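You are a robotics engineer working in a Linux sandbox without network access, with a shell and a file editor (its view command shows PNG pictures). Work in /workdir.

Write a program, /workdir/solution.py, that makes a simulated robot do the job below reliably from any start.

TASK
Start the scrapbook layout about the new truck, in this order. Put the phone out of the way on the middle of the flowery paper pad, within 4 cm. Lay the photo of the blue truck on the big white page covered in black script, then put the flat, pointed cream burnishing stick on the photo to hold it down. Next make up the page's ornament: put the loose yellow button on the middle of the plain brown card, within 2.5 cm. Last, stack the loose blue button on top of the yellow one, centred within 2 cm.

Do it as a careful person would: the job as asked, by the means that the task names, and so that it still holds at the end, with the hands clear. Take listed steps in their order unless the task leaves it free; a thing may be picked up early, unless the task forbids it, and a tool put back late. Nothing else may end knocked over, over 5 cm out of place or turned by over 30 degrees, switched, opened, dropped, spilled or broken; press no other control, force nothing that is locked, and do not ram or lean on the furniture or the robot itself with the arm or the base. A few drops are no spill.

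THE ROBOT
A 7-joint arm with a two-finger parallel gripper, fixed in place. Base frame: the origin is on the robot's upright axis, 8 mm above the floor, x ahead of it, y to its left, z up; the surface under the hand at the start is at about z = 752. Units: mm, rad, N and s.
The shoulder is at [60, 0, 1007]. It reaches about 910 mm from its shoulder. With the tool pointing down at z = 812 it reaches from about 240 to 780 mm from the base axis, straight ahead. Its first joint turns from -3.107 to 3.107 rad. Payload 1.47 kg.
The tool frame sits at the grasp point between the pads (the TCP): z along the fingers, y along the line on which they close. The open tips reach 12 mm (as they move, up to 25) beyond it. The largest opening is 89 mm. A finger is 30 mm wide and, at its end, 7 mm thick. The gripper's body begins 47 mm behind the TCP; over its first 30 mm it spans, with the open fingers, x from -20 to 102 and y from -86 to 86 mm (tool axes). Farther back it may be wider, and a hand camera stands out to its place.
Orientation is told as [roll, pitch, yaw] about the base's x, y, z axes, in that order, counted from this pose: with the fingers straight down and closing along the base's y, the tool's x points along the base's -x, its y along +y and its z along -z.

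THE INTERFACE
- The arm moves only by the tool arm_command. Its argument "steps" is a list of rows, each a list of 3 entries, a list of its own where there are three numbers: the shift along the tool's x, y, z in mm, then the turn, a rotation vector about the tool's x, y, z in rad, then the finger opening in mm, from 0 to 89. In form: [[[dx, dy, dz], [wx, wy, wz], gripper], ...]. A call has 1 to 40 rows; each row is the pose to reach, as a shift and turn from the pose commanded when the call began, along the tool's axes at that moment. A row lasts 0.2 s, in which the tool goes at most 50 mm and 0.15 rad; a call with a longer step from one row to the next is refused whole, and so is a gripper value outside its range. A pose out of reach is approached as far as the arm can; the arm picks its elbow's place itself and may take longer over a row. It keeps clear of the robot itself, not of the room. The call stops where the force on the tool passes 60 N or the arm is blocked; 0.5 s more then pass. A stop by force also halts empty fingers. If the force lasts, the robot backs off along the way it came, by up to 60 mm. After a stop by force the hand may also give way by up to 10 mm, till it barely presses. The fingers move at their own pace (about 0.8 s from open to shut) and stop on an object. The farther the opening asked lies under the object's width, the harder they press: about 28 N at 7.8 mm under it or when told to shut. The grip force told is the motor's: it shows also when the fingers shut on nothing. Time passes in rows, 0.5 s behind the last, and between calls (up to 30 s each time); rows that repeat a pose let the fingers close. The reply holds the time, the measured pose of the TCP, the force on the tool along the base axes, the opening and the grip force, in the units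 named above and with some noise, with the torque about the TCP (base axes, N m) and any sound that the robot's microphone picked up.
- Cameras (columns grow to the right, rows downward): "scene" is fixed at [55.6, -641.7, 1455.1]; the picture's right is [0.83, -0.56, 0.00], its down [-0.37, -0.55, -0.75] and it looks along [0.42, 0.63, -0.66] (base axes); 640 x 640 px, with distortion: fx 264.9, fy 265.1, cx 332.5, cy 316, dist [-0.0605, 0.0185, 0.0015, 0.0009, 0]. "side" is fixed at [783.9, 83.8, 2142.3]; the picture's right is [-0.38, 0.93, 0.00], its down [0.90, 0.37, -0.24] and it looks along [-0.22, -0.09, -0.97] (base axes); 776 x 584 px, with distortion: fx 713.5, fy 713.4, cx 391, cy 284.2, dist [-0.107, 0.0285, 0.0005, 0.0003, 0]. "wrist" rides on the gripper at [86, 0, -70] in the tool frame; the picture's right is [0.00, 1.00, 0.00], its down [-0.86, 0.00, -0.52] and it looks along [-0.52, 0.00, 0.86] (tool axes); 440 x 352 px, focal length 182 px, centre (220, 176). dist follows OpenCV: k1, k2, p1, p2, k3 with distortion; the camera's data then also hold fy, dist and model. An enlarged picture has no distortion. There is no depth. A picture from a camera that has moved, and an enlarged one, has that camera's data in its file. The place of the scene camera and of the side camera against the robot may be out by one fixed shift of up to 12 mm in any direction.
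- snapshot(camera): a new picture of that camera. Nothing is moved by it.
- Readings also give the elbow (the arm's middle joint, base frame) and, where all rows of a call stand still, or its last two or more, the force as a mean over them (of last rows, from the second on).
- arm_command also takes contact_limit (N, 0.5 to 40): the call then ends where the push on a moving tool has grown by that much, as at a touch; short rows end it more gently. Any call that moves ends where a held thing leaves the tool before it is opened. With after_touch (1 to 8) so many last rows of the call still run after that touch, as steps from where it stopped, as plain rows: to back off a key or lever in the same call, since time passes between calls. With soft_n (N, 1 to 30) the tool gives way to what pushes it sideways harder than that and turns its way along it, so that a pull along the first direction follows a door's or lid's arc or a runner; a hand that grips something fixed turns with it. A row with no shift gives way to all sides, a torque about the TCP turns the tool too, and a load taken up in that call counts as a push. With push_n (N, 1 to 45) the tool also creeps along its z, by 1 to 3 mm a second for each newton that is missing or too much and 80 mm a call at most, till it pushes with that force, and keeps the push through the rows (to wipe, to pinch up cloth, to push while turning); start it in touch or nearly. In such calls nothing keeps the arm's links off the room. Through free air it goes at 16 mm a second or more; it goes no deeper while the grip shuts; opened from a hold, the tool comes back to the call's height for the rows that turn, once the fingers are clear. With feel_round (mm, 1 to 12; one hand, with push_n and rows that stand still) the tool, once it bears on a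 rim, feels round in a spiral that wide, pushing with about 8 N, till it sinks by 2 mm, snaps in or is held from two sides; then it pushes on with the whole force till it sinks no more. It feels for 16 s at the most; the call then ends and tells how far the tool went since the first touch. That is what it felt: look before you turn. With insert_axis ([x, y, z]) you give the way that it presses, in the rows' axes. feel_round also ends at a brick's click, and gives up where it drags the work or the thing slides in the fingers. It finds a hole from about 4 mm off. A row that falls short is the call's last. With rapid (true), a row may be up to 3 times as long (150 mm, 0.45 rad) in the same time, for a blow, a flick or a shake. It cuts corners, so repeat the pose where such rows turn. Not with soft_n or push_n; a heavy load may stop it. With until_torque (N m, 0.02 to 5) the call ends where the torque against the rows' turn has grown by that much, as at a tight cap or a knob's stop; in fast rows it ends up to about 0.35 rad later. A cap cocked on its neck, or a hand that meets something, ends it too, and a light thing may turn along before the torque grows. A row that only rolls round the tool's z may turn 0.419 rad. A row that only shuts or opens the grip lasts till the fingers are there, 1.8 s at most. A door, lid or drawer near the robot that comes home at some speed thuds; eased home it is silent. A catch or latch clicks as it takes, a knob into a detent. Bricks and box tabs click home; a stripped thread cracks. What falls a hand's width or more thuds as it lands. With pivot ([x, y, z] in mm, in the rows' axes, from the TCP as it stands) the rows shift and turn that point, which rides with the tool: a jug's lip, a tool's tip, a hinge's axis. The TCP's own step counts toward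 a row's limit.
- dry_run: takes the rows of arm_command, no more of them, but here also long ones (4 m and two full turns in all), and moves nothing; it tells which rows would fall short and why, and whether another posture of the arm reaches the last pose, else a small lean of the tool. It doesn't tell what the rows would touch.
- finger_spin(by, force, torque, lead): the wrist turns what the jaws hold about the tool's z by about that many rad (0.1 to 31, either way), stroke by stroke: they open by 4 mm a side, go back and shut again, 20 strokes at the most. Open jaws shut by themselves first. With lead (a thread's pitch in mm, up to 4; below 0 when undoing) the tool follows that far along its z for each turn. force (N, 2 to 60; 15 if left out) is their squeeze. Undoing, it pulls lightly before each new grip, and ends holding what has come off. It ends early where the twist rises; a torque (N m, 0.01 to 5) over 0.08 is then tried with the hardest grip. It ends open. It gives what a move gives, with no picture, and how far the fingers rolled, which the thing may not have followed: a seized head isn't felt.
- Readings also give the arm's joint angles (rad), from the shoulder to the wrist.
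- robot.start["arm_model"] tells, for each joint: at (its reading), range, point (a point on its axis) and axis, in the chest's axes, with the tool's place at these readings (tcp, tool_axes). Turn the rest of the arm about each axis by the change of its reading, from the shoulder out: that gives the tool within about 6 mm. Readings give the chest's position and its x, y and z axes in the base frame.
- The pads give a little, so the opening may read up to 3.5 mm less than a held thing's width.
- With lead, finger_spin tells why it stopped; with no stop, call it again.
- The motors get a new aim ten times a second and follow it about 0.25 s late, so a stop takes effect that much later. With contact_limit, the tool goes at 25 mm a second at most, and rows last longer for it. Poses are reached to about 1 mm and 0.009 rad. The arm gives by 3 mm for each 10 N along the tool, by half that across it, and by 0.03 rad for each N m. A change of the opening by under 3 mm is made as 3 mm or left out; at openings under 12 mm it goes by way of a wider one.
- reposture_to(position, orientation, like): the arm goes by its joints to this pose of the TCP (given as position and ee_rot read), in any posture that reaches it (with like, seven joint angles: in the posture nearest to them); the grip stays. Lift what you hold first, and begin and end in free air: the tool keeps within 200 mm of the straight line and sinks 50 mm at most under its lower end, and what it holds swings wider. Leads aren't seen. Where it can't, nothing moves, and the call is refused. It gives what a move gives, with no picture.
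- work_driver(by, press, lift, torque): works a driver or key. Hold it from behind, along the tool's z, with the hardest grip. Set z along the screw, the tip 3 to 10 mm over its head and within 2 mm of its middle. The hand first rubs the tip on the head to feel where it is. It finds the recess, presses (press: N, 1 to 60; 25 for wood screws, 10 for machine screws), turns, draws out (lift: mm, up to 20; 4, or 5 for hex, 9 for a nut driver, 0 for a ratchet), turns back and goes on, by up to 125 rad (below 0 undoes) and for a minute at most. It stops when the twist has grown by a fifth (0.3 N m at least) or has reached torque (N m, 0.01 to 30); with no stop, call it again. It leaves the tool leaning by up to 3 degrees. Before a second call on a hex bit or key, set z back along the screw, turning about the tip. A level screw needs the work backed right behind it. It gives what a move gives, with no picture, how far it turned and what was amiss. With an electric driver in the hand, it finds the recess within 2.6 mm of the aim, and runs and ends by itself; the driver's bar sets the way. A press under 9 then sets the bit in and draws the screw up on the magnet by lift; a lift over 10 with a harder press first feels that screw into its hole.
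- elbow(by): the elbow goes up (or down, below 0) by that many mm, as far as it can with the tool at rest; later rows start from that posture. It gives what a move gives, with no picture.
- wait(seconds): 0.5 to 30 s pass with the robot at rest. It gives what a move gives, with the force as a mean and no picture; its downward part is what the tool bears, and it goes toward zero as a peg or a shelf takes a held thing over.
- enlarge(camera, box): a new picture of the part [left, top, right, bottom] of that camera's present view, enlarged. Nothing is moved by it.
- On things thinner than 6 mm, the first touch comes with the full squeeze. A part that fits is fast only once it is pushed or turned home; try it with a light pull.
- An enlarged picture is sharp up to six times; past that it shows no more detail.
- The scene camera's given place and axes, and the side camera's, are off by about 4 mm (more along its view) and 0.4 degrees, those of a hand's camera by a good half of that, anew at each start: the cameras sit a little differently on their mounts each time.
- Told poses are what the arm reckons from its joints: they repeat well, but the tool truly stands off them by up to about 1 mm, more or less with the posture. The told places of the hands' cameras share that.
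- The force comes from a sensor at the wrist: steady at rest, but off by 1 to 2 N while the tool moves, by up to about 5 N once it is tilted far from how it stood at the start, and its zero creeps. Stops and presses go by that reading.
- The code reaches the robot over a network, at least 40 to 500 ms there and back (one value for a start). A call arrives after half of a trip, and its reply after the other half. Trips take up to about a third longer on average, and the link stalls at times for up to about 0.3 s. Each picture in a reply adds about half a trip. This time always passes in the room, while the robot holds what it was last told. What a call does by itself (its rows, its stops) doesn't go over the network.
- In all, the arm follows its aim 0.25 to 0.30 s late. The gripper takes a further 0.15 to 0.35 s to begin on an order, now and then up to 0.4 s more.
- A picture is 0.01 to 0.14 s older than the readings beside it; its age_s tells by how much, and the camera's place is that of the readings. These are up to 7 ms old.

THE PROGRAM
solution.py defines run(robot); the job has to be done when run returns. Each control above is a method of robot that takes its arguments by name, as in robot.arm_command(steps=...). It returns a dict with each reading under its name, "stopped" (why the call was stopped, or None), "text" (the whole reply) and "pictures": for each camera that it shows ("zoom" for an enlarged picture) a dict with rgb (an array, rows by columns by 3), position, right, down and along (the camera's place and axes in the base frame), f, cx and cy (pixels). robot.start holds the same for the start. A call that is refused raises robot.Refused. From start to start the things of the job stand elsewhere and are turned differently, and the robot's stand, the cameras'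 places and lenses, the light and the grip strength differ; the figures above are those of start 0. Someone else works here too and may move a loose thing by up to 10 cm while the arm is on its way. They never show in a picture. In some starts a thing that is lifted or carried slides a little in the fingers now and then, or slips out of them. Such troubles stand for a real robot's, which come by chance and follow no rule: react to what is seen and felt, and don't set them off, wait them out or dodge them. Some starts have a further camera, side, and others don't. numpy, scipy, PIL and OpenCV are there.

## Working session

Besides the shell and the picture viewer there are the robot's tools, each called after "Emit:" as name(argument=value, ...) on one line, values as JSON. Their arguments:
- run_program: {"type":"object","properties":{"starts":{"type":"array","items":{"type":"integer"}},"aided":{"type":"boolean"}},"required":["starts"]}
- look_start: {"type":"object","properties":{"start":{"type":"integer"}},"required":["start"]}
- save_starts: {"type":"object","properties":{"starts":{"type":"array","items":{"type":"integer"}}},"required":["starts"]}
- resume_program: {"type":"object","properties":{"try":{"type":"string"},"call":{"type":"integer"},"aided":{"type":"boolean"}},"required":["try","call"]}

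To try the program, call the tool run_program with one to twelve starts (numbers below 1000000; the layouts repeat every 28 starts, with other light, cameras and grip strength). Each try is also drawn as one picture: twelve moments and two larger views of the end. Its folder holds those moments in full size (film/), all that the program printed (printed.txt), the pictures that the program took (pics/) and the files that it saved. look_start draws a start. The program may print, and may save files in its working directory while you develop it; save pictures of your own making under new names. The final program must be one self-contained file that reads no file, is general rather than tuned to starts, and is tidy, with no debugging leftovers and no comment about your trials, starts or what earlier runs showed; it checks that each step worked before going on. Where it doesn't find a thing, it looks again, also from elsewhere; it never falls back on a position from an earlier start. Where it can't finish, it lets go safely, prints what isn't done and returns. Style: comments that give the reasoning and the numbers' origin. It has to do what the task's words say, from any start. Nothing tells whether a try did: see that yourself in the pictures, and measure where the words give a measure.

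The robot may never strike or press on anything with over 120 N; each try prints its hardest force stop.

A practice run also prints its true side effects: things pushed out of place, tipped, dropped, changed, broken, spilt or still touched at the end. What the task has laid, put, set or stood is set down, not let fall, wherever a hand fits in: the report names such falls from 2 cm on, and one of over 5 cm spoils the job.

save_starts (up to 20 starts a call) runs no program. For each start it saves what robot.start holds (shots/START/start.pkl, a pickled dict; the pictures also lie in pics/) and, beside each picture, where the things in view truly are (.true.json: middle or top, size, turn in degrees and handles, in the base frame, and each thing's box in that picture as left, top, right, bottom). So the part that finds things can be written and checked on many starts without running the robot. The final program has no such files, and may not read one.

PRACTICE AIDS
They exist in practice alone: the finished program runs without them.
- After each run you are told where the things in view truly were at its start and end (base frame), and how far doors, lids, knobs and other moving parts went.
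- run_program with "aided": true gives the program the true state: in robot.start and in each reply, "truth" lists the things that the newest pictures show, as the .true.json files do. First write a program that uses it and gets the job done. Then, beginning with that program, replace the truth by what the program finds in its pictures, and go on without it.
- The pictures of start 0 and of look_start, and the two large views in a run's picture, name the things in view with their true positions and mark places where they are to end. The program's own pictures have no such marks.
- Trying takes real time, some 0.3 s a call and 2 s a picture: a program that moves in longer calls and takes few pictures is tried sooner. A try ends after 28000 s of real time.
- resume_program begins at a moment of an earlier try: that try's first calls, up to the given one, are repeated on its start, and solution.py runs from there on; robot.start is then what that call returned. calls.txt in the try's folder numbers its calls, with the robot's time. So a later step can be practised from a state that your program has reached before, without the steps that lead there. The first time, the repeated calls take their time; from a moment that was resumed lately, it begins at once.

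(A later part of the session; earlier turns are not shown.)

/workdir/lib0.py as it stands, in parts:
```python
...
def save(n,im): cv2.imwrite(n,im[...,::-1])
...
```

```bash
cd /workdir && cat src/b_eye.py
```

```text
def blur(image, sigma):
    return cv2.GaussianBlur(image, (0, 0), sigma)


def ramp(value, low, high):
    """0 at low, 1 at high, straight between: a soft threshold."""
    return np.clip((value - low) / (high - low), 0, 1)


def box_corners(xs, ys, zs):
    return np.array([[x, y, z] for x in xs for y in ys for z in zs], float)


def desk_colour(logs, clear, votes):
    """The desk's tint, a reddish grey, is the commonest among the smooth, bright parts of a camera's pictures. Each
    picture adds its votes to those of the earlier ones, since a close view may show little or none of the desk."""
    smooth = blur(logs, 2)
    light = smooth.mean(2)
    rough = blur(np.abs(light - blur(light, 4)), 3)
    tint = smooth - smooth[..., [1]]
    plain = clear & (rough < 0.012) & (light > np.median(light[clear]) - 0.3)
    fresh, reds, blues = np.histogram2d(*tint[plain].T[::2], bins=votes.shape, range=[[-0.1, 0.4], [-0.25, 0.25]])
    votes += fresh
    i, j = np.unravel_index(blur(votes, 1.5).argmax(), votes.shape)
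    usual = np.array([reds[i], 0, blues[j]], np.float32)
    desk = plain & (np.abs(tint - usual).max(2) < 0.05)
    return np.median(smooth[desk], axis=0) if desk.sum() > 1000 else usual + np.percentile(smooth[clear, 1], 70)


class View:
    """A picture of the wrist camera. mount: the camera's shift and turn off its told place, in its own axes."""

    def __init__(self, picture, mount, hand, opening, votes):
        self.rgb, self.f, self.centre = picture["rgb"], picture["f"], np.array([picture["cx"], picture["cy"]])
        self.told = np.array(picture["position"]), np.array([picture[k] for k in ("right", "down", "along")]).T
        self.remount(mount)
        self.clear = np.ones(self.rgb.shape[:2], np.uint8)
        for corners in hand_solids(opening):
            self.hide(hand.to_base(corners))
        # Exposure and colour cast differ between pictures, so colours are told as logarithms of their ratio
        # to the desk's. A shadow then changes little but the lightness.
        logs = np.log(self.rgb.astype(np.float32) + 6)
        self.logs = logs - desk_colour(logs, self.clear > 0, votes)

    def remount(self, mount):
        self.origin, self.axes = self.told[0] + self.told[1] @ mount[:3], self.told[1] @ turn(mount[3:6])

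    def hide(self, points):
        self.clear = cv2.fillConvexPoly(self.clear.copy(), cv2.convexHull(self.pixels(points).astype(np.int32)), 0)

    def pixels(self, points):
        seen = (points - self.origin) @ self.axes
        return seen[..., :2] / np.maximum(seen[..., 2:], 5) * self.f + self.centre

    def ground(self, pixels, z):
        rays = np.c_[(pixels - self.centre) / self.f, np.ones(len(pixels))] @ self.axes.T
        return self.origin + rays * (z - self.origin[2]) / np.minimum(rays[:, 2:], -0.05)


def hand_solids(opening):
    """Boxes round the gripper's body, links and fingers, in tool axes: what hides the desk from the camera."""
    solids = [box_corners((-40, 24), (-120, 120), (-70, -46))]
    for side in (-1, 1):
        inner = opening / 2 - 1
        solids.append(box_corners((-16, 16), (side * inner, side * (inner + 14)), (-30, tip_length(opening) + 1)))
        solids.append(box_corners((-18, 16), (side * (inner - 8), side * (inner + 30)), (-55, -26)))
    return solids


class Plan:
    """A view redrawn from straight above, true to scale at height z."""

    def __init__(self, view, middle, z, half, step):
        self.step, self.corner, self.cues = step, middle - half * (1 + 1j), {}
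        across = np.arange(0, 2 * half, step)
        self.places = self.corner + across + 1j * across[:, None]
        pixels = view.pixels(np.dstack([self.places.real, self.places.imag, np.full(self.places.shape, z)]))
        pixels = pixels.astype(np.float32)
        self.valid = cv2.remap(view.clear, pixels, None, cv2.INTER_NEAREST).astype(np.float32)
        logs = cv2.remap(view.logs, pixels, None, cv2.INTER_LINEAR, borderMode=cv2.BORDER_REPLICATE)
        red, green, blue = np.moveaxis(logs, 2, 0)
        self.light, self.red, self.blue = (red + green + blue) / 3, red - green, blue - green

    def detail(self, image, size):
        """The mean contrast of details smaller than about size mm."""
        return blur(np.abs(image - blur(image, size / self.step)), size / self.step)

    def motley(self):
        """How much the colour varies. Black ink is too dark to have a steady one, hence the allowance for contrast."""
        return self.detail(self.red, 5) + self.detail(self.blue, 5) - 0.25 * self.detail(self.light, 5)

    def tangle(self):
        """The slope of the lightness in the direction in which it is least: none at a mere edge, much among letters."""
        down, across = np.gradient(blur(self.light, 0.9), self.step)
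        xx, yy, xy = (blur(product, 3 / self.step) for product in (across ** 2, down ** 2, across * down))
        return np.sqrt(np.abs(xx + yy - np.hypot(xx - yy, 2 * xy)) / 2)

    def edges(self, power):
        """Edges as two layers, the cosine and sine of twice their normal's angle, so that it doesn't matter which
        side is the lighter and so that texture cancels out. With power 1 all that stand out of the grain count alike."""
        field, energy = 0, 0
        for layer in (self.light, 2 * self.red, 2 * self.blue):
            down, across = np.gradient(blur(layer, 0.9), self.step)
            field, energy = field + np.dstack([across ** 2 - down ** 2, 2 * across * down]), energy + across ** 2 + down ** 2
        grain = (0.012 / self.step) ** 2
        return blur(field, 0.7) / (blur(energy, 0.7)[..., None] + grain) ** power

    def cue(self, name):
        if name not in self.cues:
            layer = 1 - CUES[name[4:]](self) if name.startswith("not ") else CUES[name](self)
            self.cues[name] = (layer * self.valid.reshape(self.valid.shape + (1,) * (layer.ndim - 2))).astype(np.float32)
        return self.cues[name]

    def sample(self, name, places):
        where = (np.atleast_2d(places) - self.corner) / self.step
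        return cv2.remap(self.cue(name), where.real.astype(np.float32), where.imag.astype(np.float32), cv2.INTER_LINEAR)


# How well each spot fits a description, 0 to 1. Against the desk (light, red, blue) the things read about: the phone's
# glass (-3, -, -), sky (-0.2, -0.3, 0.2), trees (-1.3, -0.5, -0.9), card (-0.5, 0.17, -0.35), stick (0, -0.06, -0.06),
# yellow button (-0.6, 0.1, -1.5), blue button (-1, -0.6, 0.7). The ramps leave room for shade and glare.
CUES = {
    "seen": lambda p: p.valid,
    "edges": lambda p: p.edges(1),
    "crisp edges": lambda p: p.edges(0.6),
    "black": lambda p: ramp(p.light, -1.0, -2.0),
    "sky": lambda p: ramp(p.blue, 0.02, 0.12) * ramp(p.red, -0.12, -0.22),
    "trees": lambda p: ramp(p.red, -0.12, -0.3) * ramp(p.blue, -0.2, -0.45),
    "brown": lambda p: ramp(p.red - p.blue, 0.15, 0.28) * ramp(p.blue, -0.08, -0.18) * ramp(p.red, -0.02, 0.04),
    "cream": lambda p: (ramp(p.light, -1.3, -0.7) * ramp(np.hypot(p.red + 0.06, p.blue + 0.06), 0.3, 0.15)
                        * ramp(p.detail(p.light, 1.5), 0.07, 0.03)),
    "backdrop": lambda p: 0.7 + 0.3 * ramp(np.hypot(p.red, p.blue), 0.08, 0.04),  # mostly, not always, the bare desk
    "smooth": lambda p: ramp(p.detail(p.light, 2), 0.07, 0.03),
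    "letters": lambda p: ramp(p.tangle(), 0.015, 0.035),
    "yellow": lambda p: ramp(p.blue, -0.45, -0.85) * ramp(np.abs(p.red - 0.08), 0.4, 0.25),
    "blue": lambda p: ramp(p.blue, 0.15, 0.35) * ramp(p.blue - p.red, 0.35, 0.7) * ramp(p.light, -2.7, -2.2),
    "clutter": lambda p: np.max([ramp(np.hypot(*np.gradient(blur(p.light, 1))), 0.025, 0.07),  # no bare or shaded desk
                                 ramp(p.light, -1.2, -1.8), ramp(np.hypot(p.red, p.blue), 0.2, 0.35)], axis=0),
    "flowers": lambda p: (ramp(p.motley(), 0.015, 0.045) * ramp(p.light, -1.2, -0.7)
                          * ramp(np.abs(blur(p.red, 10 / p.step) + 0.04), 0.2, 0.12)),
    "script": lambda p: (ramp(p.detail(p.light, 5), 0.025, 0.055) * ramp(blur(p.light, 3 / p.step), -2.0, -1.2)
                         * ramp(p.motley(), 0.09, 0.045)),
}


def patch(u0, u1, v0, v1, count=9):
    return (np.linspace(u0, u1, count) + 1j * np.linspace(v0, v1, count)[:, None]).ravel()


def rectangle(length, width):
    return np.array([1, 1, -1, -1]) * length / 2 + np.array([-1j, 1j, 1j, -1j]) * width / 2


def circle(radius, count=24):
    return radius * np.exp(2j * np.pi * np.arange(count) / count)


def along(corners, count=120):
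    """Evenly spaced places round a polygon, and the direction of its side at each."""
    sides = np.roll(corners, -1) - corners
    starts = np.r_[0, np.cumsum(np.abs(sides))]
    run = (np.arange(count) + 0.5) * starts[-1] / count
    side = np.searchsorted(starts, run) - 1
    heading = sides[side] / np.abs(sides[side])
    return corners[side] + heading * (run - starts[side]), heading


def frame(length, width, *margins):
    return np.concatenate([along(rectangle(length + 2 * m, width + 2 * m), 60)[0] for m in margins])


# A kind of thing: its size in mm (the long side is its own x), how often it repeats in a full turn (0: round),
# the score that it must reach (about midway between its own and its look-alikes'), the outline of its top, and
# zones that should each show a cue.
Kind = namedtuple("Kind", "name length width height symmetry bar outline zones")

PAGE = Kind("page", 305, 305, 0, 4, 0.6, None, [
    ("script", patch(-130, 130, -130, 130, 15)), ("script", frame(305, 305, -8, -18)), ("not script", frame(305, 305, 12, 20))])
PHONE = Kind("phone", 164, 81, 11, 2, 0.35, rectangle(155, 71.5), [  # the outline is that of the glass
    ("black", patch(45, 64, -30, 30)), ("black", patch(-64, -45, -30, 30)), ("not black", patch(-28, 28, -30, 30)),
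    ("not black", frame(164, 81, 6, 12))])
PAD = Kind("paper pad", 153, 153, 7, 4, 0.3, rectangle(153, 153), [
    ("flowers", frame(153, 153, -10, -20, -30)), ("not flowers", frame(153, 153, 18, 24))])
PHOTO = Kind("photo", 152, 102, 0, 1, 0.35, rectangle(152, 102), [
    ("sky", patch(-72, 72, 24, 47)), ("trees", np.r_[patch(24, 70, 0, 13), patch(-70, -34, 0, 13)])])
STICK = Kind("stick", 146, 22, 6, 1, 0.54, np.array([73, 50 + 11j, -68 + 11j, -73 + 6j, -73 - 6j, -68 - 11j, 50 - 11j]), [
    ("cream", patch(-64, 48, -4, 4)), ("backdrop", np.r_[patch(-60, 70, 17, 21), patch(-60, 70, -21, -17)])])
CARD = Kind("card", 102, 76, 0, 2, 0.55, rectangle(102, 76), [
    ("brown", frame(102, 76, -5, -12, -20)), ("smooth", frame(102, 76, -10, -18)), ("not brown", frame(102, 76, 6, 12))])
YELLOW, BLUE = (Kind(f"{colour} button", 22, 22, 4, 0, 0.6, circle(10.8), [
    (colour, np.r_[circle(5), circle(8)]), (f"not {colour}", np.r_[circle(15), circle(19)])]) for colour in ("yellow", "blue"))


class Found(namedtuple("Found", "kind place angle z score view")):
    """A sighting of a thing, made on the assumption that its top is at height z."""

    @property
    def slope(self):
        """How the line of sight moves over the desk for each mm of height."""
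        return (place_of(self.view.origin) - self.place) / (self.view.origin[2] - self.z)

    def covers(self, places, margin):
        own = (places - self.place) * np.exp(-1j * self.angle)
        if not self.kind.symmetry:
            return np.abs(own) < self.kind.width / 2 + margin
        return (np.abs(own.real) < self.kind.length / 2 + margin) & (np.abs(own.imag) < self.kind.width / 2 + margin)

    def at_height(self, z):
        return self._replace(place=self.place + self.slope * (z - self.z), z=z)


def rough_fits(plan, kind, middle, reach):
    """The best three places and angles, by sliding the kind's zones and outline over the plan at each angle."""
    shrink = max(1, round(kind.width / 20 / plan.step))
    step = shrink * plan.step
    size = len(plan.valid) // shrink
    layers = {name: cv2.resize(plan.cue(name)[:size * shrink, :size * shrink], (size, size), interpolation=cv2.INTER_AREA)
              for name in ["edges"] + [name for name, _ in kind.zones]}
    cells = plan.places[::shrink, ::shrink][:size, :size] + (step - plan.step) * (0.5 + 0.5j)
    half = int((np.hypot(kind.length, kind.width) / 2 + 30) / step)

    def mean(layer, places, weights=1.0):
        kernel = np.zeros((2 * half + 1,) * 2, np.float32)
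        np.add.at(kernel, tuple(np.rint(part / step).astype(int) + half for part in (places.imag, places.real)), weights)
        return cv2.filter2D(layer, -1, kernel / len(places), borderType=cv2.BORDER_CONSTANT)

    angles = np.arange(0, 2 * np.pi / kind.symmetry, 7 * step / kind.length) if kind.symmetry else [0.0]
    best, best_angle = np.zeros((size, size)), np.zeros((size, size))
    for angle in angles:
        spin = np.exp(1j * angle)
        score = np.prod([mean(layers[name], zone * spin) for name, zone in kind.zones], axis=0)
        if kind.outline is not None:
            places, sides = along(kind.outline * spin)
            edge = sum(mean(layers["edges"][..., k], places, -part(sides ** 2)) for k, part in enumerate((np.real, np.imag)))
            score *= np.maximum(edge, 0) + 0.05
        best_angle[score > best] = angle
        best = np.maximum(best, score)
    best, fits = best * (np.abs(cells - middle) < reach), []
    while best.any() and len(fits) < 3:
        row, column = np.unravel_index(best.argmax(), best.shape)
        fits.append((cells[row, column], best_angle[row, column]))
        cv2.circle(best, (int(column), int(row)), int(kind.length / 2 / step), 0, -1)
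    return fits, step


def fit_score(plan, kind, places, angles, edges="edges"):
    """How well the kind fits at each place and angle: the product of its zones' and its outline's means over what is
    in sight. Sight of less than two thirds of any of them counts against it."""
    spins = np.exp(1j * angles)[:, None]

    def mean(values, spots):
        return values.mean(1) / np.maximum(plan.sample("seen", spots).mean(1), 0.67)

    score = 1
    for name, zone in kind.zones:
        spots = places[:, None] + zone * spins
        score = score * mean(plan.sample(name, spots), spots)
    if kind.outline is not None:
        outline, sides = along(kind.outline)
        spots = places[:, None] + outline * spins
        field = plan.sample(edges, spots)
        support = -((field[..., 0] - 1j * field[..., 1]) * (sides * spins) ** 2).real
        if kind is STICK and edges == "edges":  # on the page it has hardly an edge, but the letters end at it
            inward = 1j * sides * spins
            border = plan.sample("cream", spots + 5 * inward) * plan.sample("letters", spots - 5 * inward)
            support = np.maximum(support, border)
        score = score * np.maximum(mean(support, spots), 0)
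        if kind is STICK:  # any two parallel edges would fit it, but for its ends
            point = outline.real > 0.37 * kind.length
            for end in (point & (outline.imag > 0), point & (outline.imag < 0), outline.real < -0.47 * kind.length):
                score = score * (0.6 + 0.4 * ramp(mean(support[:, end], spots[:, end]), 0.2, 0.7))
    return score


def refine(plan, kind, place, angle, step):
    """Searches a shrinking grid of shifts and turns round a rough fit."""
    grid = np.stack(np.meshgrid(*[np.arange(-2, 3)] * 3), -1).reshape(-1, 3)
    for level in range(6):
        size = step / 1.7 ** level
        places = place + size * np.exp(1j * angle) * (grid[:, 0] * np.sqrt(kind.length / kind.width) + 1j * grid[:, 1])
        angles = angle + size * grid[:, 2] * 2 / kind.length * bool(kind.symmetry)
        best = fit_score(plan, kind, places, angles, "edges" if level < 2 else "crisp edges").argmax()
        place, angle = places[best], angles[best]
    return place, angle, float(fit_score(plan, kind, np.array([place]), np.array([angle]))[0])


def detect(view, kind, z, middle, reach, step):
    """The best fits of a kind whose top is at height z, within reach of the middle."""
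    # A button's rim is rounded, so its outline is seen at half its height.
    plan = Plan(view, middle, z if kind.symmetry else z - kind.height / 2, reach + kind.length / 2 + 25, step)
    fits, coarse = rough_fits(plan, kind, middle, reach)
    flips = (0, np.pi) if kind.symmetry == 1 else (0,)
    found = [refine(plan, kind, place, angle + flip, coarse) for place, angle in fits for flip in flips]
    return [Found(kind, place, angle, z, score, view) for place, angle, score in found]
```

```bash
cd /workdir && cat src/c_look.py; cat src/z_dev.py; cat stress.py
```

```text
CRUISE = 210  # mm from the desk to the TCP: the fingertips then clear the tallest thing, the embosser's crank


class GiveUp(Exception):
    pass


def matched_pixels(first, second, middle, z):
    """Pixels of two views that show the same bit of script, by correlating 25 mm squares of their plans."""
    plans = [Plan(view, middle, z, 170, 0.8) for view in (first, second)]
    ink = [(blur(plan.light, 0.8) - blur(plan.light, 6)) * plan.valid for plan in plans]
    half, search, pairs = 15, 25, []
    grid = range(half + search, len(ink[0]) - half - search, 24)
    for row, column in itertools.product(grid, grid):
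        square = np.s_[row - half:row + half + 1, column - half:column + half + 1]
        if not (plans[0].valid[square].all() and plans[1].valid[square].all()) or ink[0][square].std() < 0.05:
            continue
        around = ink[1][row - half - search:row + half + search + 1, column - half - search:column + half + search + 1]
        likeness = cv2.matchTemplate(around, ink[0][square], cv2.TM_CCOEFF_NORMED)
        _, best, _, (u, v) = cv2.minMaxLoc(likeness)
        if best > 0.7 and 0 < min(u, v) and max(u, v) < 2 * search:
            du, dv = ((a - c) / (2 * (a - 2 * b + c)) for a, b, c in (likeness[v, u - 1:u + 2], likeness[v - 1:v + 2, u]))
            place = plans[0].places[row, column]
            shift = 0.8 * complex(u - search + du, v - search + dv)
            pairs.append([first.pixels(spot(place, z)), second.pixels(spot(place + shift, z))])
    return np.array(pairs).reshape(-1, 2, 2)


class Eye:
    """Finds things with the wrist camera, the only one that every start has and that can be brought close."""

    def __init__(self, robot, arm):
        self.robot, self.arm = robot, arm
        self.mount = np.zeros(6)
        self.desk = 760.0  # good to about 1 cm, till calibrate has measured it
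        self.votes = {name: np.zeros((50, 50)) for name in ("wrist", "zoom")}  # enlargements have a cast of their own
        self.first_hand = arm.pose
        self.first_view = View(robot.start["pictures"]["wrist"], self.mount, arm.pose, OPEN, self.votes["wrist"])
        self.lens = arm.pose.to_tool(self.first_view.origin)
        self.views, self.survey_views, self.surveys = [], [], 0
        self.seen = {}  # each kind's last sighting by its name; with score 0, only where the hand has left it

    def picture(self, place=None, radius=None):
        """A new view: the whole picture, or enlarged to about the radius round a place."""
        hand = self.arm.pose
        whole = np.array(self.first_view.rgb.shape[1::-1])
        share = 1
        if place is not None:
            points = np.array([spot(place + rim, self.desk) for rim in circle(radius, 8)])
            pixels = self.first_view.pixels(self.first_hand.to_base(hand.to_tool(points)))
            low, high = (np.clip(end, 0, whole) for end in (pixels.min(0), pixels.max(0)))
            share = max(0.25, *((high - low) / whole))
        if share < 0.9:
            corner = np.clip((low + high - share * whole) / 2, 0, whole - share * whole)
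            box = np.r_[corner, corner + share * whole].astype(int).tolist()
            name, reply = "zoom", self.robot.enlarge(camera="wrist", box=box)
        else:
            name, reply = "wrist", self.robot.snapshot(camera="wrist")
        self.views.append(View(reply["pictures"][name], self.mount, hand, self.arm.width, self.votes[name]))
        return self.views[-1]

    def travel(self, pose, opening=None):
        """Moves the empty hand, first up along the tool if it stands low."""
        arm = self.arm
        if arm.pose.point[2] < self.desk + CRUISE - 30:
            arm.move(arm.backed_to(arm.pose, self.desk + CRUISE))
        if arm.move(pose, opening):
            raise GiveUp("the arm met something on its way")

    def survey(self):
        """Pictures of the whole desk from 400 mm up: three of the far part with the camera looking straight down,
        three of the near part. Each further survey stands between the bearings of the one before, or beyond them."""
        shift = (0, 0.35, -0.35)[self.surveys % 3]
        bearings = shift + np.array([-0.45, 0.25, 0.95])
        stands = [(b, 500, 310, 0.54) for b in bearings] + [(b, 380, 330, 0.0) for b in bearings[::-1]]
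        self.survey_views = []
        for bearing, radius, height, lean in stands:
            pose = Pose(at(self.arm.shoulder + radius * unit(bearing), self.desk + height), bearing, lean * unit(bearing))
            if self.survey_views:
                self.travel(pose)
            else:
                self.travel(self.arm.backed_to(self.arm.pose, self.desk + height), OPEN)
                self.arm.unwind(pose)
            self.survey_views.append(self.picture())
        self.surveys += 1

    def leads(self, kind):
        """The best fits in the last survey that lie where the arm could work, best first."""
        fits = []
        for view in self.survey_views:
            z = self.desk + kind.height
            middle = place_of(view.ground(view.centre[None] * [1, 0.85], z)[0])
            fits += detect(view, kind, z, middle, 400, 2.0)
        leads = []
        for fit in sorted(fits, key=lambda fit: -fit.score):
            apart = all(abs(fit.place - lead.place) > 40 for lead in leads)
            if apart and fit.score > kind.bar / 2 and 150 < self.arm.polar(spot(fit.place, 0))[0] < 950:
                leads.append(fit)
        return leads[:3]

    def calibrate(self):
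        """The camera sits a few mm off its told place, as much as the open jaws clear the phone by. Five views of the
        script, turned and shifted against one another, agree only with the right mount and the right height of the desk."""
        for _ in range(3):
            self.survey()
            leads = self.leads(PAGE)
            if leads and leads[0].score > 0.8 * PAGE.bar:
                break
        else:
            raise GiveUp("the page with the script wasn't found")
        page, views = leads[0].place, []
        bearing = self.arm.polar(spot(page, 0))[1]
        for height, swing, lean in ((280, -1.5, 0), (160, -1.5, 0), (160, 0, 0), (160, 1.5, 0), (160, 1.5, 0.5)):
            slant = lean * unit(bearing + swing)
            self.travel(Pose(spot(page, self.desk + height) - height * slant, bearing + swing, slant))
            views.append(self.picture(page, 120))
        matches = [(a, b, matched_pixels(a, b, page, self.desk)) for a, b in itertools.combinations(views, 2)]
        if sum(len(pairs) for _, _, pairs in matches) < 60:
            raise GiveUp("the script couldn't be made out")

        def misfit(unknown, scale):
            for view in views:
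                view.remount(unknown)
            gaps = np.concatenate([(a.ground(pairs[:, 0], unknown[6]) - b.ground(pairs[:, 1], unknown[6]))[:, :2].ravel()
                                   for a, b, pairs in matches])
            # Wide gaps, such as those on the phone, count little; the mount is held near its told place.
            return np.r_[0.3 * np.sign(gaps) * np.sqrt(np.log1p((gaps / scale) ** 2)), unknown[:3] / [2, 2, 4], unknown[3:6] / 0.003]

        unknown = np.r_[self.mount, self.desk]
        for scale in (2.0, 0.5):
            unknown = least_squares(misfit, unknown, args=(scale,), x_scale=[1, 1, 1, 0.002, 0.002, 0.002, 1]).x
        self.mount, self.desk = unknown[:6], unknown[6]
        for view in self.views:
            view.remount(self.mount)

    def stand_over(self, place, distance, aslant):
        """Brings the camera over a place, as straight above as the arm can, or to one side, out of any glare. The
        camera looks 0.54 rad back toward the fingers; tilt and lean add up to 0.2 to keep the place clear of them."""
        bearing = self.arm.polar(spot(place, 0))[1]
        swings = (0.9, -0.9, 1.6, -1.6, 0) if aslant else (0, 0.9, -0.9)
        tilts = (0.3, 0.4, -0.3, 0.5) if aslant else (0, 0.1, -0.1, 0.2, -0.2, 0.3, -0.3, 0.4, 0.5)
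        for swing, tilt in itertools.product(swings, tilts):
            outward = unit(bearing + swing)
            pose = Pose(spot(place, self.desk) + distance * (UP + np.tan(tilt) * outward), bearing + swing, (0.2 - tilt) * outward)
            pose = pose.shifted(-pose.axes @ self.lens)
            if self.arm.reaches(pose):
                self.travel(pose, OPEN)
                return True
        return False

    def spy(self, kind, place, reach, rests, view=None):
        """The best fit in the latest view within reach of a place, on any of the heights over the desk that the
        thing may rest on."""
        view, step = view or self.views[-1], 2.0 if kind is PAGE else 1.0
        fits = [fit for rest in rests for fit in detect(view, kind, self.desk + rest + kind.height, place, reach, step)]
        return max(fits, key=lambda fit: fit.score, default=Found(kind, place, 0, 0, 0, None))

    def inspect(self, kind, place, rests, bar):
        """Looks closely for a thing within 110 mm of a place, since someone may have moved it by 100. It counts as
        found once two sightings agree, which those of a look-alike at another height don't."""
        for aslant in (False, True, False):
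            if not self.stand_over(place, 420 if kind is PAGE else CRUISE + 100, aslant):
                return None
            self.picture(place, kind.length / 2 + 115)
            fit = self.spy(kind, place, 110, rests)
            if fit.score >= bar and abs(fit.place - place) < 8 + kind.width / 10:
                self.seen[kind.name] = fit
                return fit
            if fit.score >= 0.7 * bar:
                place = fit.place
            elif aslant:
                return None
        return None

    def revisit(self, kind, rests):
        """Looks where a thing last was. Few look-alikes lie that near, so a poorer fit will do."""
        last = self.seen.get(kind.name)
        return last and self.inspect(kind, last.place, rests, 0.65 * kind.bar)

    def search(self, kind, rests):
        """Follows the leads of the last survey, unless the thing has moved since, and surveys anew from elsewhere."""
        for fresh in (kind.name in self.seen, True, True, True):
            if fresh:
                self.survey()
            for lead in self.leads(kind):
                found = self.inspect(kind, lead.place, rests, kind.bar)
                if found:
                    return found
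        raise GiveUp(f"the {kind.name} wasn't found")

    def beneath(self, found, kind):
        """Renews a kind's sighting from what is seen round a thing that was found on or near it.
        Returns it, or None if it isn't to be seen."""
        last, view = self.seen[kind.name], copy.copy(found.view)
        rim = found.place + rectangle(found.kind.length + 6, found.kind.width + 6) * np.exp(1j * found.angle)
        view.hide(np.array([spot(place, found.z) for place in rim]))
        fit = self.spy(kind, last.place, 110, (last.z - kind.height - self.desk,), view)
        if fit.score < 0.8 * kind.bar:
            return None
        self.seen[kind.name] = fit
        return fit

    def in_hand(self, kind, held):
        """Where the latest view shows a button whose top should be near the point held, both in tool axes, or None.
        The fingers hide half of its outline and surroundings, which leaves it about a third of its score."""
        point = self.arm.pose.to_base(held)
        fit = self.spy(kind, place_of(point), 6, (point[2] - kind.height - self.desk,))
        return self.arm.pose.to_tool(spot(fit.place, fit.z)) if fit.score > kind.bar / 4 else None

    def clutter(self, found, middle, half, step):
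        """A function that tells how much there is, other than the found thing, at a row of places. Each place is
        judged by the newest view that looked steeply down on it from high up."""
        plan = Plan(found.view, middle, self.desk + 5, half, step)
        mess = np.ones_like(plan.valid)
        for view in self.views:
            height = view.origin[2] - self.desk
            steep = np.abs(plan.places - place_of(view.origin)) < height
            if height > 250 and steep.any():
                seen = Plan(view, middle, self.desk + 5, half, step)
                mess = np.where(steep * seen.valid, seen.cue("clutter"), mess)
        mess[found.covers(plan.places, 3.5)] = 0
        for sheet in self.seen.values():
            if sheet.kind is PAGE or sheet.kind is CARD:  # they lie flat; only their edges could catch a finger
                mess[sheet.covers(plan.places, -8)] = 0
        plan.cues["clutter"] = blur(mess, 2.5 / step)
        return lambda places: plan.sample("clutter", places).mean()

    def expect(self, kind, place):
        self.seen[kind.name] = self.seen[kind.name]._replace(place=place, score=0)


# ---- development logging (not part of the final file)
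import time as _time
_run = run
def _fmt(v):
    if isinstance(v, Found): return f"<{v.kind.name} {v.place.real:.1f},{v.place.imag:.1f} a{np.degrees(v.angle):.0f} z{v.z:.1f} s{v.score:.2f}>"
    if isinstance(v, Kind): return v.name
    if isinstance(v, Step): return "step " + v.kind.name
    if isinstance(v, Pose): return f"P({v.point[0]:.0f},{v.point[1]:.0f},{v.point[2]:.1f} h{v.heading:.2f} l{v.lean[0]:.2f},{v.lean[1]:.2f})"
    if isinstance(v, Grip): return f"G({_fmt(v.pose)} c{v.cost:.2f})"
    if isinstance(v, (complex, np.complexfloating)): return f"{v.real:.0f},{v.imag:.0f}"
    if isinstance(v, (float, np.floating)): return f"{v:.1f}"
    if isinstance(v, (list, tuple, np.ndarray)): return "[" + " ".join(map(_fmt, v)) + "]"
    if isinstance(v, (View, Plan)): return ""
    return str(v)[:60]
_LOG = open("log.txt", "w")
_N = [0]
def _say(*a): print(f"#{_N[0]}", *a, file=_LOG, flush=True)
def _wrap(cls, name, extra=None):
    f = getattr(cls, name, None)
    if f is None: return
    def g(self, *a, **k):
        r = f(self, *a, **k)
        _say(name, *map(_fmt, a), "->", _fmt(r), extra(self) if extra else "")
        return r
    setattr(cls, name, g)
for _n in ("spy", "leads", "in_hand"): _wrap(Eye, _n)
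_wrap(Eye, "calibrate", lambda e: f"{np.round(e.mount[:3],1)} {np.round(e.mount[3:]*1e3,1)} desk {e.desk:.1f}")
_wrap(Eye, "survey")
_wrap(Arm, "touch", lambda a: f"at {_fmt(a.pose)} low {a.pose.lowest(a.width):.1f} w {a.width}")
_wrap(Arm, "jaws")
for _n in ("take", "carry", "work", "draw_photo", "lay_photo", "let_go", "choose_pinch", "choose_grip", "miss", "topple_stick"): _wrap(Job, _n)
_move = Arm.move
def _mv(self, goal, *a, **k):
    r = _move(self, goal, *a, **k); e = np.linalg.norm(self.pose.point - goal.point)
    if (r and "changed by" not in r) or (not r and e > 2.5): _say("MOVE", _fmt(goal), r, f"err {e:.1f}", self.reply["joint angles"], self.width)
    return r
Arm.move = _mv
class _Spy:
    def __init__(s, r): s._r = r; s._t = {}
    def __getattr__(s, n):
        v = getattr(s._r, n)
        if n in ("start", "Refused"): return v
        def f(*a, **k):
            o = v(*a, **k); _N[0] += 1
            for t in o.get("truth", []) or []:
                if t["name"] in ("phone", "paper pad", "truck photo", "paper burnisher", "kraft card", "button", "script scrapbook page", "eraser"):
                    L = s._t.setdefault(t["name"], [])
                    if not any(np.abs(np.array(t["centre"]) - c).max() < 1.5 for c in L):
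                        L.append(np.array(t["centre"])); _say("   truth", t["name"], t["centre"], t.get("yaw", ""), t.get("tilt", ""))
            return o
        return f
def run(robot):
    t0 = _time.process_time()
    try: _run(_Spy(robot))
    finally: _say("cpu", round(_time.process_time() - t0))

# ---- stress: lets things fall on the way
_rng = np.random.default_rng(); _drops = Counter(); _convey = Job.convey
def _cv(self, kind, way):
    arm = self.arm; pose = way[-1]
    if np.linalg.norm(pose.point - arm.pose.point) > 70 and _drops[kind.name] < DROPS.get(kind.name, 0):
        _drops[kind.name] += 1
        n = int(len(way) * _rng.uniform(*SHARE))
        if not arm.follow(way[:n]):
            arm.jaws(min(OPEN, arm.width + 7)); arm.follow(way[n:n + 2])
        _say("DROP", kind.name, _fmt(arm.pose))
        self.eye.expect(kind, place_of(arm.pose.backed(-25).point)); self.let_go(); return False
    return _convey(self, kind, way)
Job.convey = _cv
DROPS = {"phone": 2, "stick": 2, "yellow button": 3, "blue button": 2}; SHARE = (0.25, 0.55)
```

View /workdir/runs/038_start43/film.png

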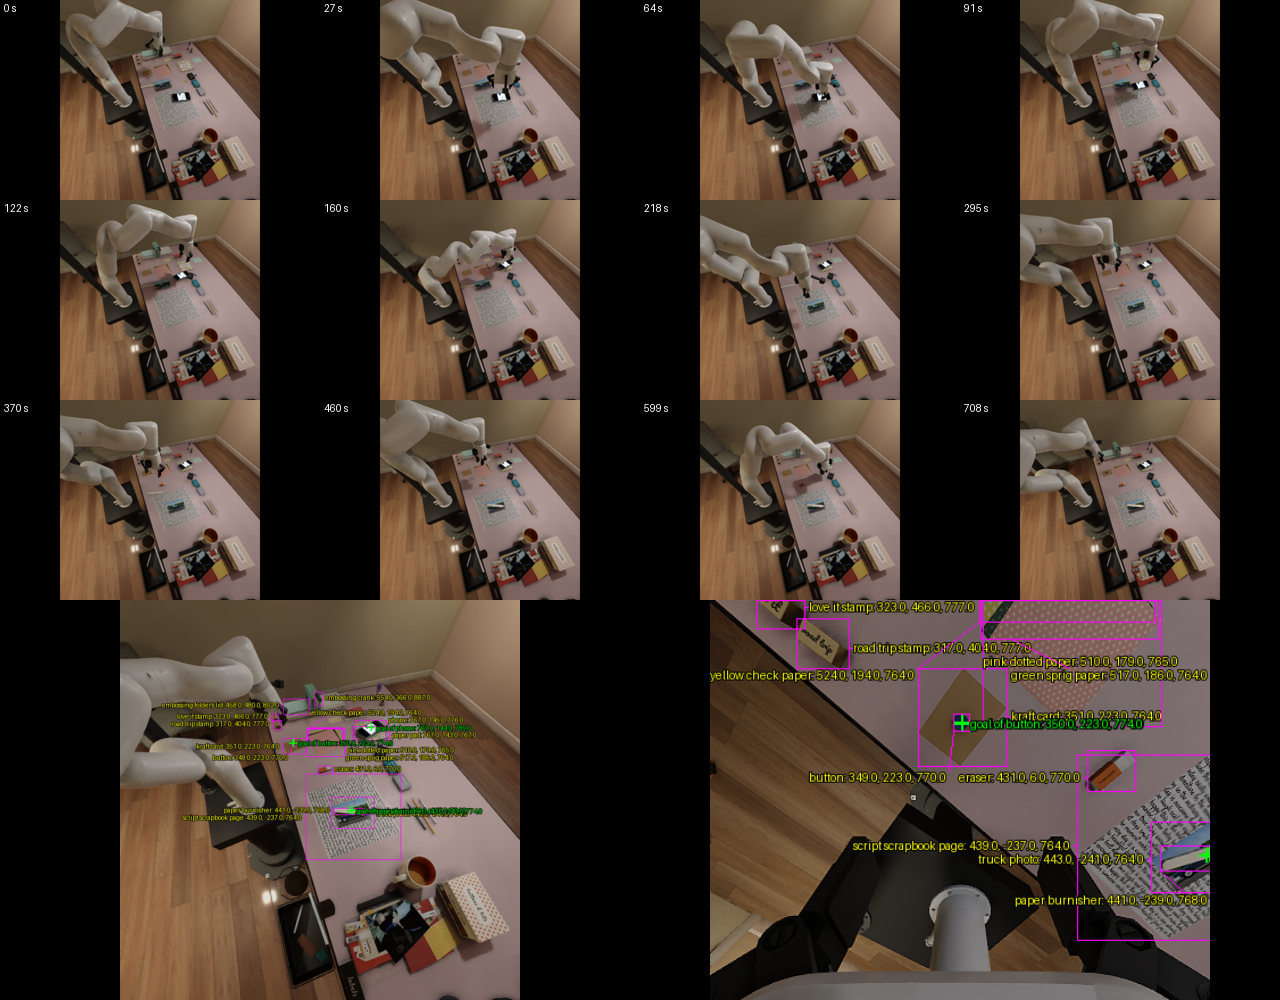

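```bash
cd /workdir && grep -v "truth" runs/038_start43/log.txt | grep -E "DROP|take|choose_grip|MOVE|miss|touch" | cut -c1-220 | head -70; cat runs/038_start43/printed.txt | head; ls runs/038_start43/pics | wc -l
```

```text
#31 choose_grip <phone 522.1,-185.9 a163 z775.5 s0.78> <paper pad 766.5,145.6 a83 z771.5 s0.66> [0 10 20] -> [G(P(522,-186,780.5 h5.98 l0.05,-0.01) c1.93) -5.8 [766.5 145.6 771.5]] 
#36 touch P(522,-186,777.4 h5.98 l0.05,-0.01) -> None at P(523,-186,777.5 h-0.30 l0.04,-0.01) low 764.6 w 88.9
#38 take <phone 522.1,-185.9 a163 z775.5 s0.78> G(P(522,-186,780.5 h5.98 l0.05,-0.01) c1.93) -> <phone 522.8,-185.7 a163 z775.6 s0.79> 
#42 DROP phone P(596,-45,811.4 h-0.09 l0.05,-0.01)
#49 choose_grip <phone 576.8,-73.2 a171 z775.5 s0.78> <paper pad 766.5,145.6 a83 z771.5 s0.66> [0 10 20] -> [G(P(576,-73,780.5 h6.13 l0.05,-0.01) c1.00) -5.9 [766.5 145.6 771.5]] 
#54 touch P(577,-72,777.4 h6.13 l0.05,-0.01) -> None at P(577,-72,778.0 h-0.16 l0.05,-0.01) low 764.7 w 87.8
#56 take <phone 576.8,-73.2 a171 z775.5 s0.78> G(P(576,-73,780.5 h6.13 l0.05,-0.01) c1.00) -> <phone 577.4,-72.1 a171 z776.2 s0.77> 
#60 DROP phone P(663,46,811.4 h0.04 l0.05,-0.00)
#67 choose_grip <phone 644.2,21.0 a0 z775.5 s0.68> <paper pad 766.5,145.6 a83 z771.5 s0.66> [0 10 20] -> [G(P(644,21,780.5 h0.01 l0.05,0.00) c0.37) 0.2 [766.5 145.6 771.5]] 
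#72 touch P(645,21,777.4 h0.01 l0.05,0.00) -> None at P(644,22,777.3 h0.01 l0.05,0.00) low 764.0 w 87.8
#74 take <phone 644.2,21.0 a0 z775.5 s0.68> G(P(644,21,780.5 h0.01 l0.05,0.00) c0.37) -> <phone 644.8,21.4 a1 z775.5 s0.61> 
#78 touch P(767,145,787.9 h0.20 l0.05,0.01) -> None at P(767,145,786.8 h0.21 l0.05,0.01) low 771.0 w 81.1
#109 choose_grip <stick 302.9,52.0 a348 z770.5 s0.94> <photo 443.1,-240.1 a353 z764.5 s0.76> [0] -> [G(P(303,52,789.7 h6.07 l0.00,0.00) c0.03) -6.6 [443.1 -240.1 764.5]] 
#114 touch P(305,52,788.8 h6.07 l0.00,0.00) -> None at P(304,53,788.3 h-0.21 l-0.00,0.00) low 763.9 w 37.4
#116 take <stick 302.9,52.0 a348 z770.5 s0.94> G(P(303,52,789.7 h6.07 l0.00,0.00) c0.03) -> <stick 304.2,52.1 a348 z770.0 s0.85> 
#120 DROP stick P(351,-27,816.8 h-0.32 l0.00,0.01)
#127 choose_grip <stick 336.2,-2.2 a346 z770.5 s0.92> <photo 443.1,-240.1 a353 z764.5 s0.76> [0] -> [G(P(336,-2,789.7 h6.05 l0.00,0.00) c0.03) -6.6 [443.1 -240.1 764.5]] 
#130 take <stick 336.2,-2.2 a346 z770.5 s0.92> G(P(336,-2,789.7 h6.05 l0.00,0.00) c0.03) -> None 
#135 choose_grip <stick 292.8,-2.0 a347 z770.5 s0.94> <photo 443.1,-240.1 a353 z764.5 s0.76> [0] -> [G(P(293,-2,789.7 h6.05 l0.00,0.00) c0.04) -6.6 [443.1 -240.1 764.5]] 
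#140 touch P(295,-3,788.8 h6.05 l0.00,0.00) -> None at P(295,-3,788.3 h-0.23 l0.00,0.00) low 764.0 w 37.4
#142 take <stick 292.8,-2.0 a347 z770.5 s0.94> G(P(293,-2,789.7 h6.05 l0.00,0.00) c0.04) -> <stick 294.3,-2.8 a346 z770.0 s0.91> 
#146 DROP stick P(360,-78,816.3 h-0.35 l0.00,-0.00)
#153 choose_grip <stick 339.9,-50.4 a341 z770.5 s0.90> <photo 443.1,-240.1 a353 z764.5 s0.76> [0] -> [G(P(340,-50,789.7 h5.95 l0.00,0.00) c0.34) -6.5 [443.1 -240.1 764.5]] 
#158 touch P(341,-51,788.8 h5.95 l0.00,0.00) -> None at P(342,-52,789.3 h-0.33 l0.00,0.00) low 764.9 w 37.8
#160 take <stick 339.9,-50.4 a341 z770.5 s0.90> G(P(340,-50,789.7 h5.95 l0.00,0.00) c0.34) -> <stick 341.7,-51.5 a341 z770.9 s0.82> 
#164 touch P(443,-240,789.9 h-6.80 l0.00,0.00) -> None at P(444,-240,791.1 h-0.53 l0.00,0.00) low 765.9 w 21.8
#174 choose_grip <yellow button 656.0,-50.1 a0 z768.5 s0.97> <card 349.7,224.6 a-2 z764.5 s0.97> [0] -> [G(P(656,-50,789.7 h0.00 l0.00,0.00) c0.00) 0.7 [349.7 224.6 764.5]] 
#179 touch P(657,-51,788.8 h0.00 l0.00,0.00) -> None at P(657,-50,788.3 h0.00 l-0.00,0.00) low 763.9 w 37.4
#181 take <yellow button 656.0,-50.1 a0 z768.5 s0.97> G(P(656,-50,789.7 h0.00 l0.00,0.00) c0.00) -> <yellow button 656.8,-50.6 a0 z768.0 s0.96> 
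#185 DROP yellow button P(452,88,816.8 h0.35 l0.00,-0.01)
#192 choose_grip <yellow button 483.4,74.5 a0 z768.5 s0.97> <card 349.7,224.6 a-2 z764.5 s0.97> [0] -> [G(P(483,75,789.7 h1.31 l0.00,0.00) c0.00) -0.6 [349.7 224.6 764.5]] 
#197 touch P(484,75,788.8 h1.31 l0.00,0.00) -> None at P(485,75,788.3 h1.31 l0.00,0.00) low 764.0 w 38.2
#199 take <yellow button 483.4,74.5 a0 z768.5 s0.97> G(P(483,75,789.7 h1.31 l0.00,0.00) c0.00) -> <yellow button 484.2,74.4 a0 z768.0 s0.97> 
#203 DROP yellow button P(369,146,816.3 h0.90 l0.01,0.00)
#210 choose_grip <yellow button 393.3,126.1 a0 z768.5 s0.97> <card 349.7,224.6 a-2 z764.5 s0.97> [0] -> [G(P(393,126,789.7 h0.26 l0.00,0.00) c0.00) 0.4 [349.7 224.6 764.5]] 
#215 touch P(395,126,788.8 h0.26 l0.00,0.00) -> None at P(395,126,788.2 h0.26 l-0.00,-0.00) low 763.8 w 37.8
#217 take <yellow button 393.3,126.1 a0 z768.5 s0.97> G(P(393,126,789.7 h0.26 l0.00,0.00) c0.00) -> <yellow button 394.3,126.0 a0 z767.8 s0.95> 
#221 DROP yellow button P(327,160,816.9 h0.53 l0.00,-0.00)
#228 choose_grip <yellow button 348.1,139.3 a0 z768.5 s0.97> <card 349.7,224.6 a-2 z764.5 s0.97> [0] -> [G(P(348,139,789.7 h0.52 l0.00,0.00) c0.00) 0.1 [349.7 224.6 764.5]] 
#233 touch P(350,139,788.8 h0.52 l0.00,0.00) -> None at P(350,139,788.4 h0.52 l0.00,0.00) low 764.1 w 37.4
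#235 take <yellow button 348.1,139.3 a0 z768.5 s0.97> G(P(348,139,789.7 h0.52 l0.00,0.00) c0.00) -> <yellow button 349.3,138.9 a0 z768.1 s0.95> 
#241 touch P(350,224,789.7 h0.66 l0.00,0.01) -> None at P(350,224,790.4 h0.65 l0.00,0.01) low 765.1 w 21.4
#249 MOVE P(718,-22,988.0 h-0.03 l0.20,-0.01) None err 2.5 [0.038, 0.499, -0.093, 1.367, 0.052, 1.08, -0.031] 88.5
#250 choose_grip <blue button 790.1,-23.3 a0 z768.5 s0.97> <yellow button 348.3,223.1 a0 z768.5 s0.97> [0] -> [G(P(797,-23,791.1 h0.00 l0.10,0.00) c1.11) 0.7 [348.3 223.1 768.5]] 
#255 touch P(798,-24,790.2 h0.00 l0.10,0.00) -> None at P(797,-24,789.5 h-0.00 l0.10,-0.00) low 763.8 w 37.8
#257 take <blue button 790.1,-23.3 a0 z768.5 s0.97> G(P(797,-23,791.1 h0.00 l0.10,0.00) c1.11) -> <blue button 790.6,-23.9 a0 z767.8 s0.97> 
#261 DROP blue button P(629,46,819.2 h0.20 l0.10,0.02)
#268 choose_grip <blue button 651.5,34.4 a0 z768.5 s0.97> <yellow button 348.3,223.1 a0 z768.5 s0.97> [0] -> [G(P(652,34,789.7 h0.00 l0.00,0.00) c0.00) 0.7 [348.3 223.1 768.5]] 
#273 touch P(652,34,788.8 h0.00 l0.00,0.00) -> None at P(652,33,788.5 h0.00 l-0.00,-0.01) low 764.0 w 37.4
#275 take <blue button 651.5,34.4 a0 z768.5 s0.97> G(P(652,34,789.7 h0.00 l0.00,0.00) c0.00) -> <blue button 652.1,34.0 a0 z768.0 s0.95> 
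#279 DROP blue button P(422,80,818.1 h0.37 l-0.00,-0.01)
#286 choose_grip <blue button 461.5,75.2 a0 z768.5 s0.97> <yellow button 348.3,223.1 a0 z768.5 s0.97> [0] -> [G(P(462,75,789.7 h1.31 l0.00,0.00) c0.00) -0.7 [348.3 223.1 768.5]] 
#291 touch P(463,75,788.8 h1.31 l0.00,0.00) -> None at P(463,75,788.1 h1.31 l0.00,0.00) low 763.8 w 37.8
#293 take <blue button 461.5,75.2 a0 z768.5 s0.97> G(P(462,75,789.7 h1.31 l0.00,0.00) c0.00) -> <blue button 462.5,75.0 a0 z767.8 s0.95> 
#299 touch P(350,223,794.2 h0.66 l-0.00,-0.00) -> None at P(350,223,792.9 h0.66 l-0.00,-0.00) low 767.6 w 21.8
140
```

```bash
cd /workdir && python -c "
from PIL import Image
import glob
fs=sorted(glob.glob('runs/038_start43/film/*.png'))
im0=Image.open(fs[0]); print(im0.size)
W=Image.new('RGB',(4*400,3*400))
for i,f in enumerate(fs):
    im=Image.open(f); s=im.size[0]/640
    W.paste(im.crop((int(350*s),int(185*s),int(475*s),int(310*s))).resize((400,400),Image.LANCZOS),((i%4)*400,(i//4)*400))
W.save('v/ink43.png')
"
```

```text
(640, 400)
```

View /workdir/v/ink43.png

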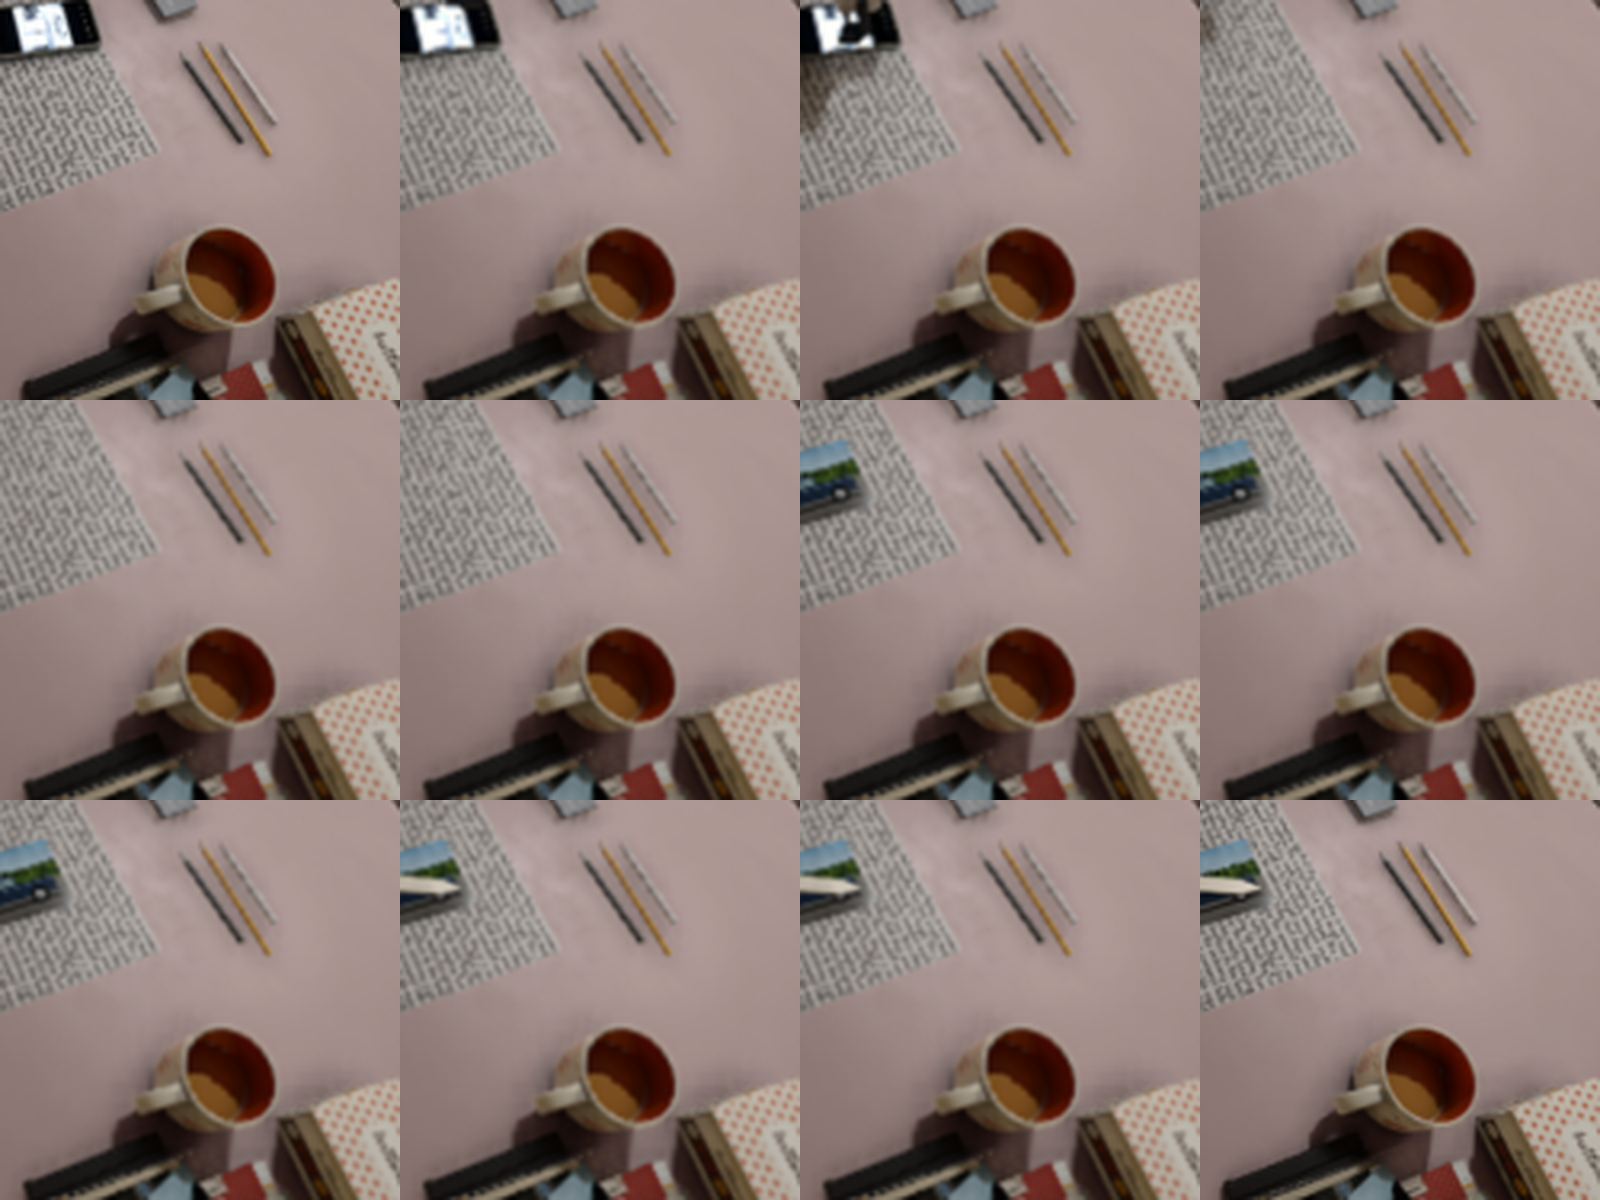

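```bash
cd /workdir && python -c "
from PIL import Image
import glob
fs=sorted(glob.glob('runs/038_start43/film/*.png'))
W=Image.new('RGB',(4*300,3*300))
for i,f in enumerate(fs):
    im=Image.open(f)
    W.paste(im.crop((330,115,430,215)).resize((300,300),Image.LANCZOS),((i%4)*300,(i//4)*300))
W.save('v/ink43.png')
"
```

```text
(no output)
```

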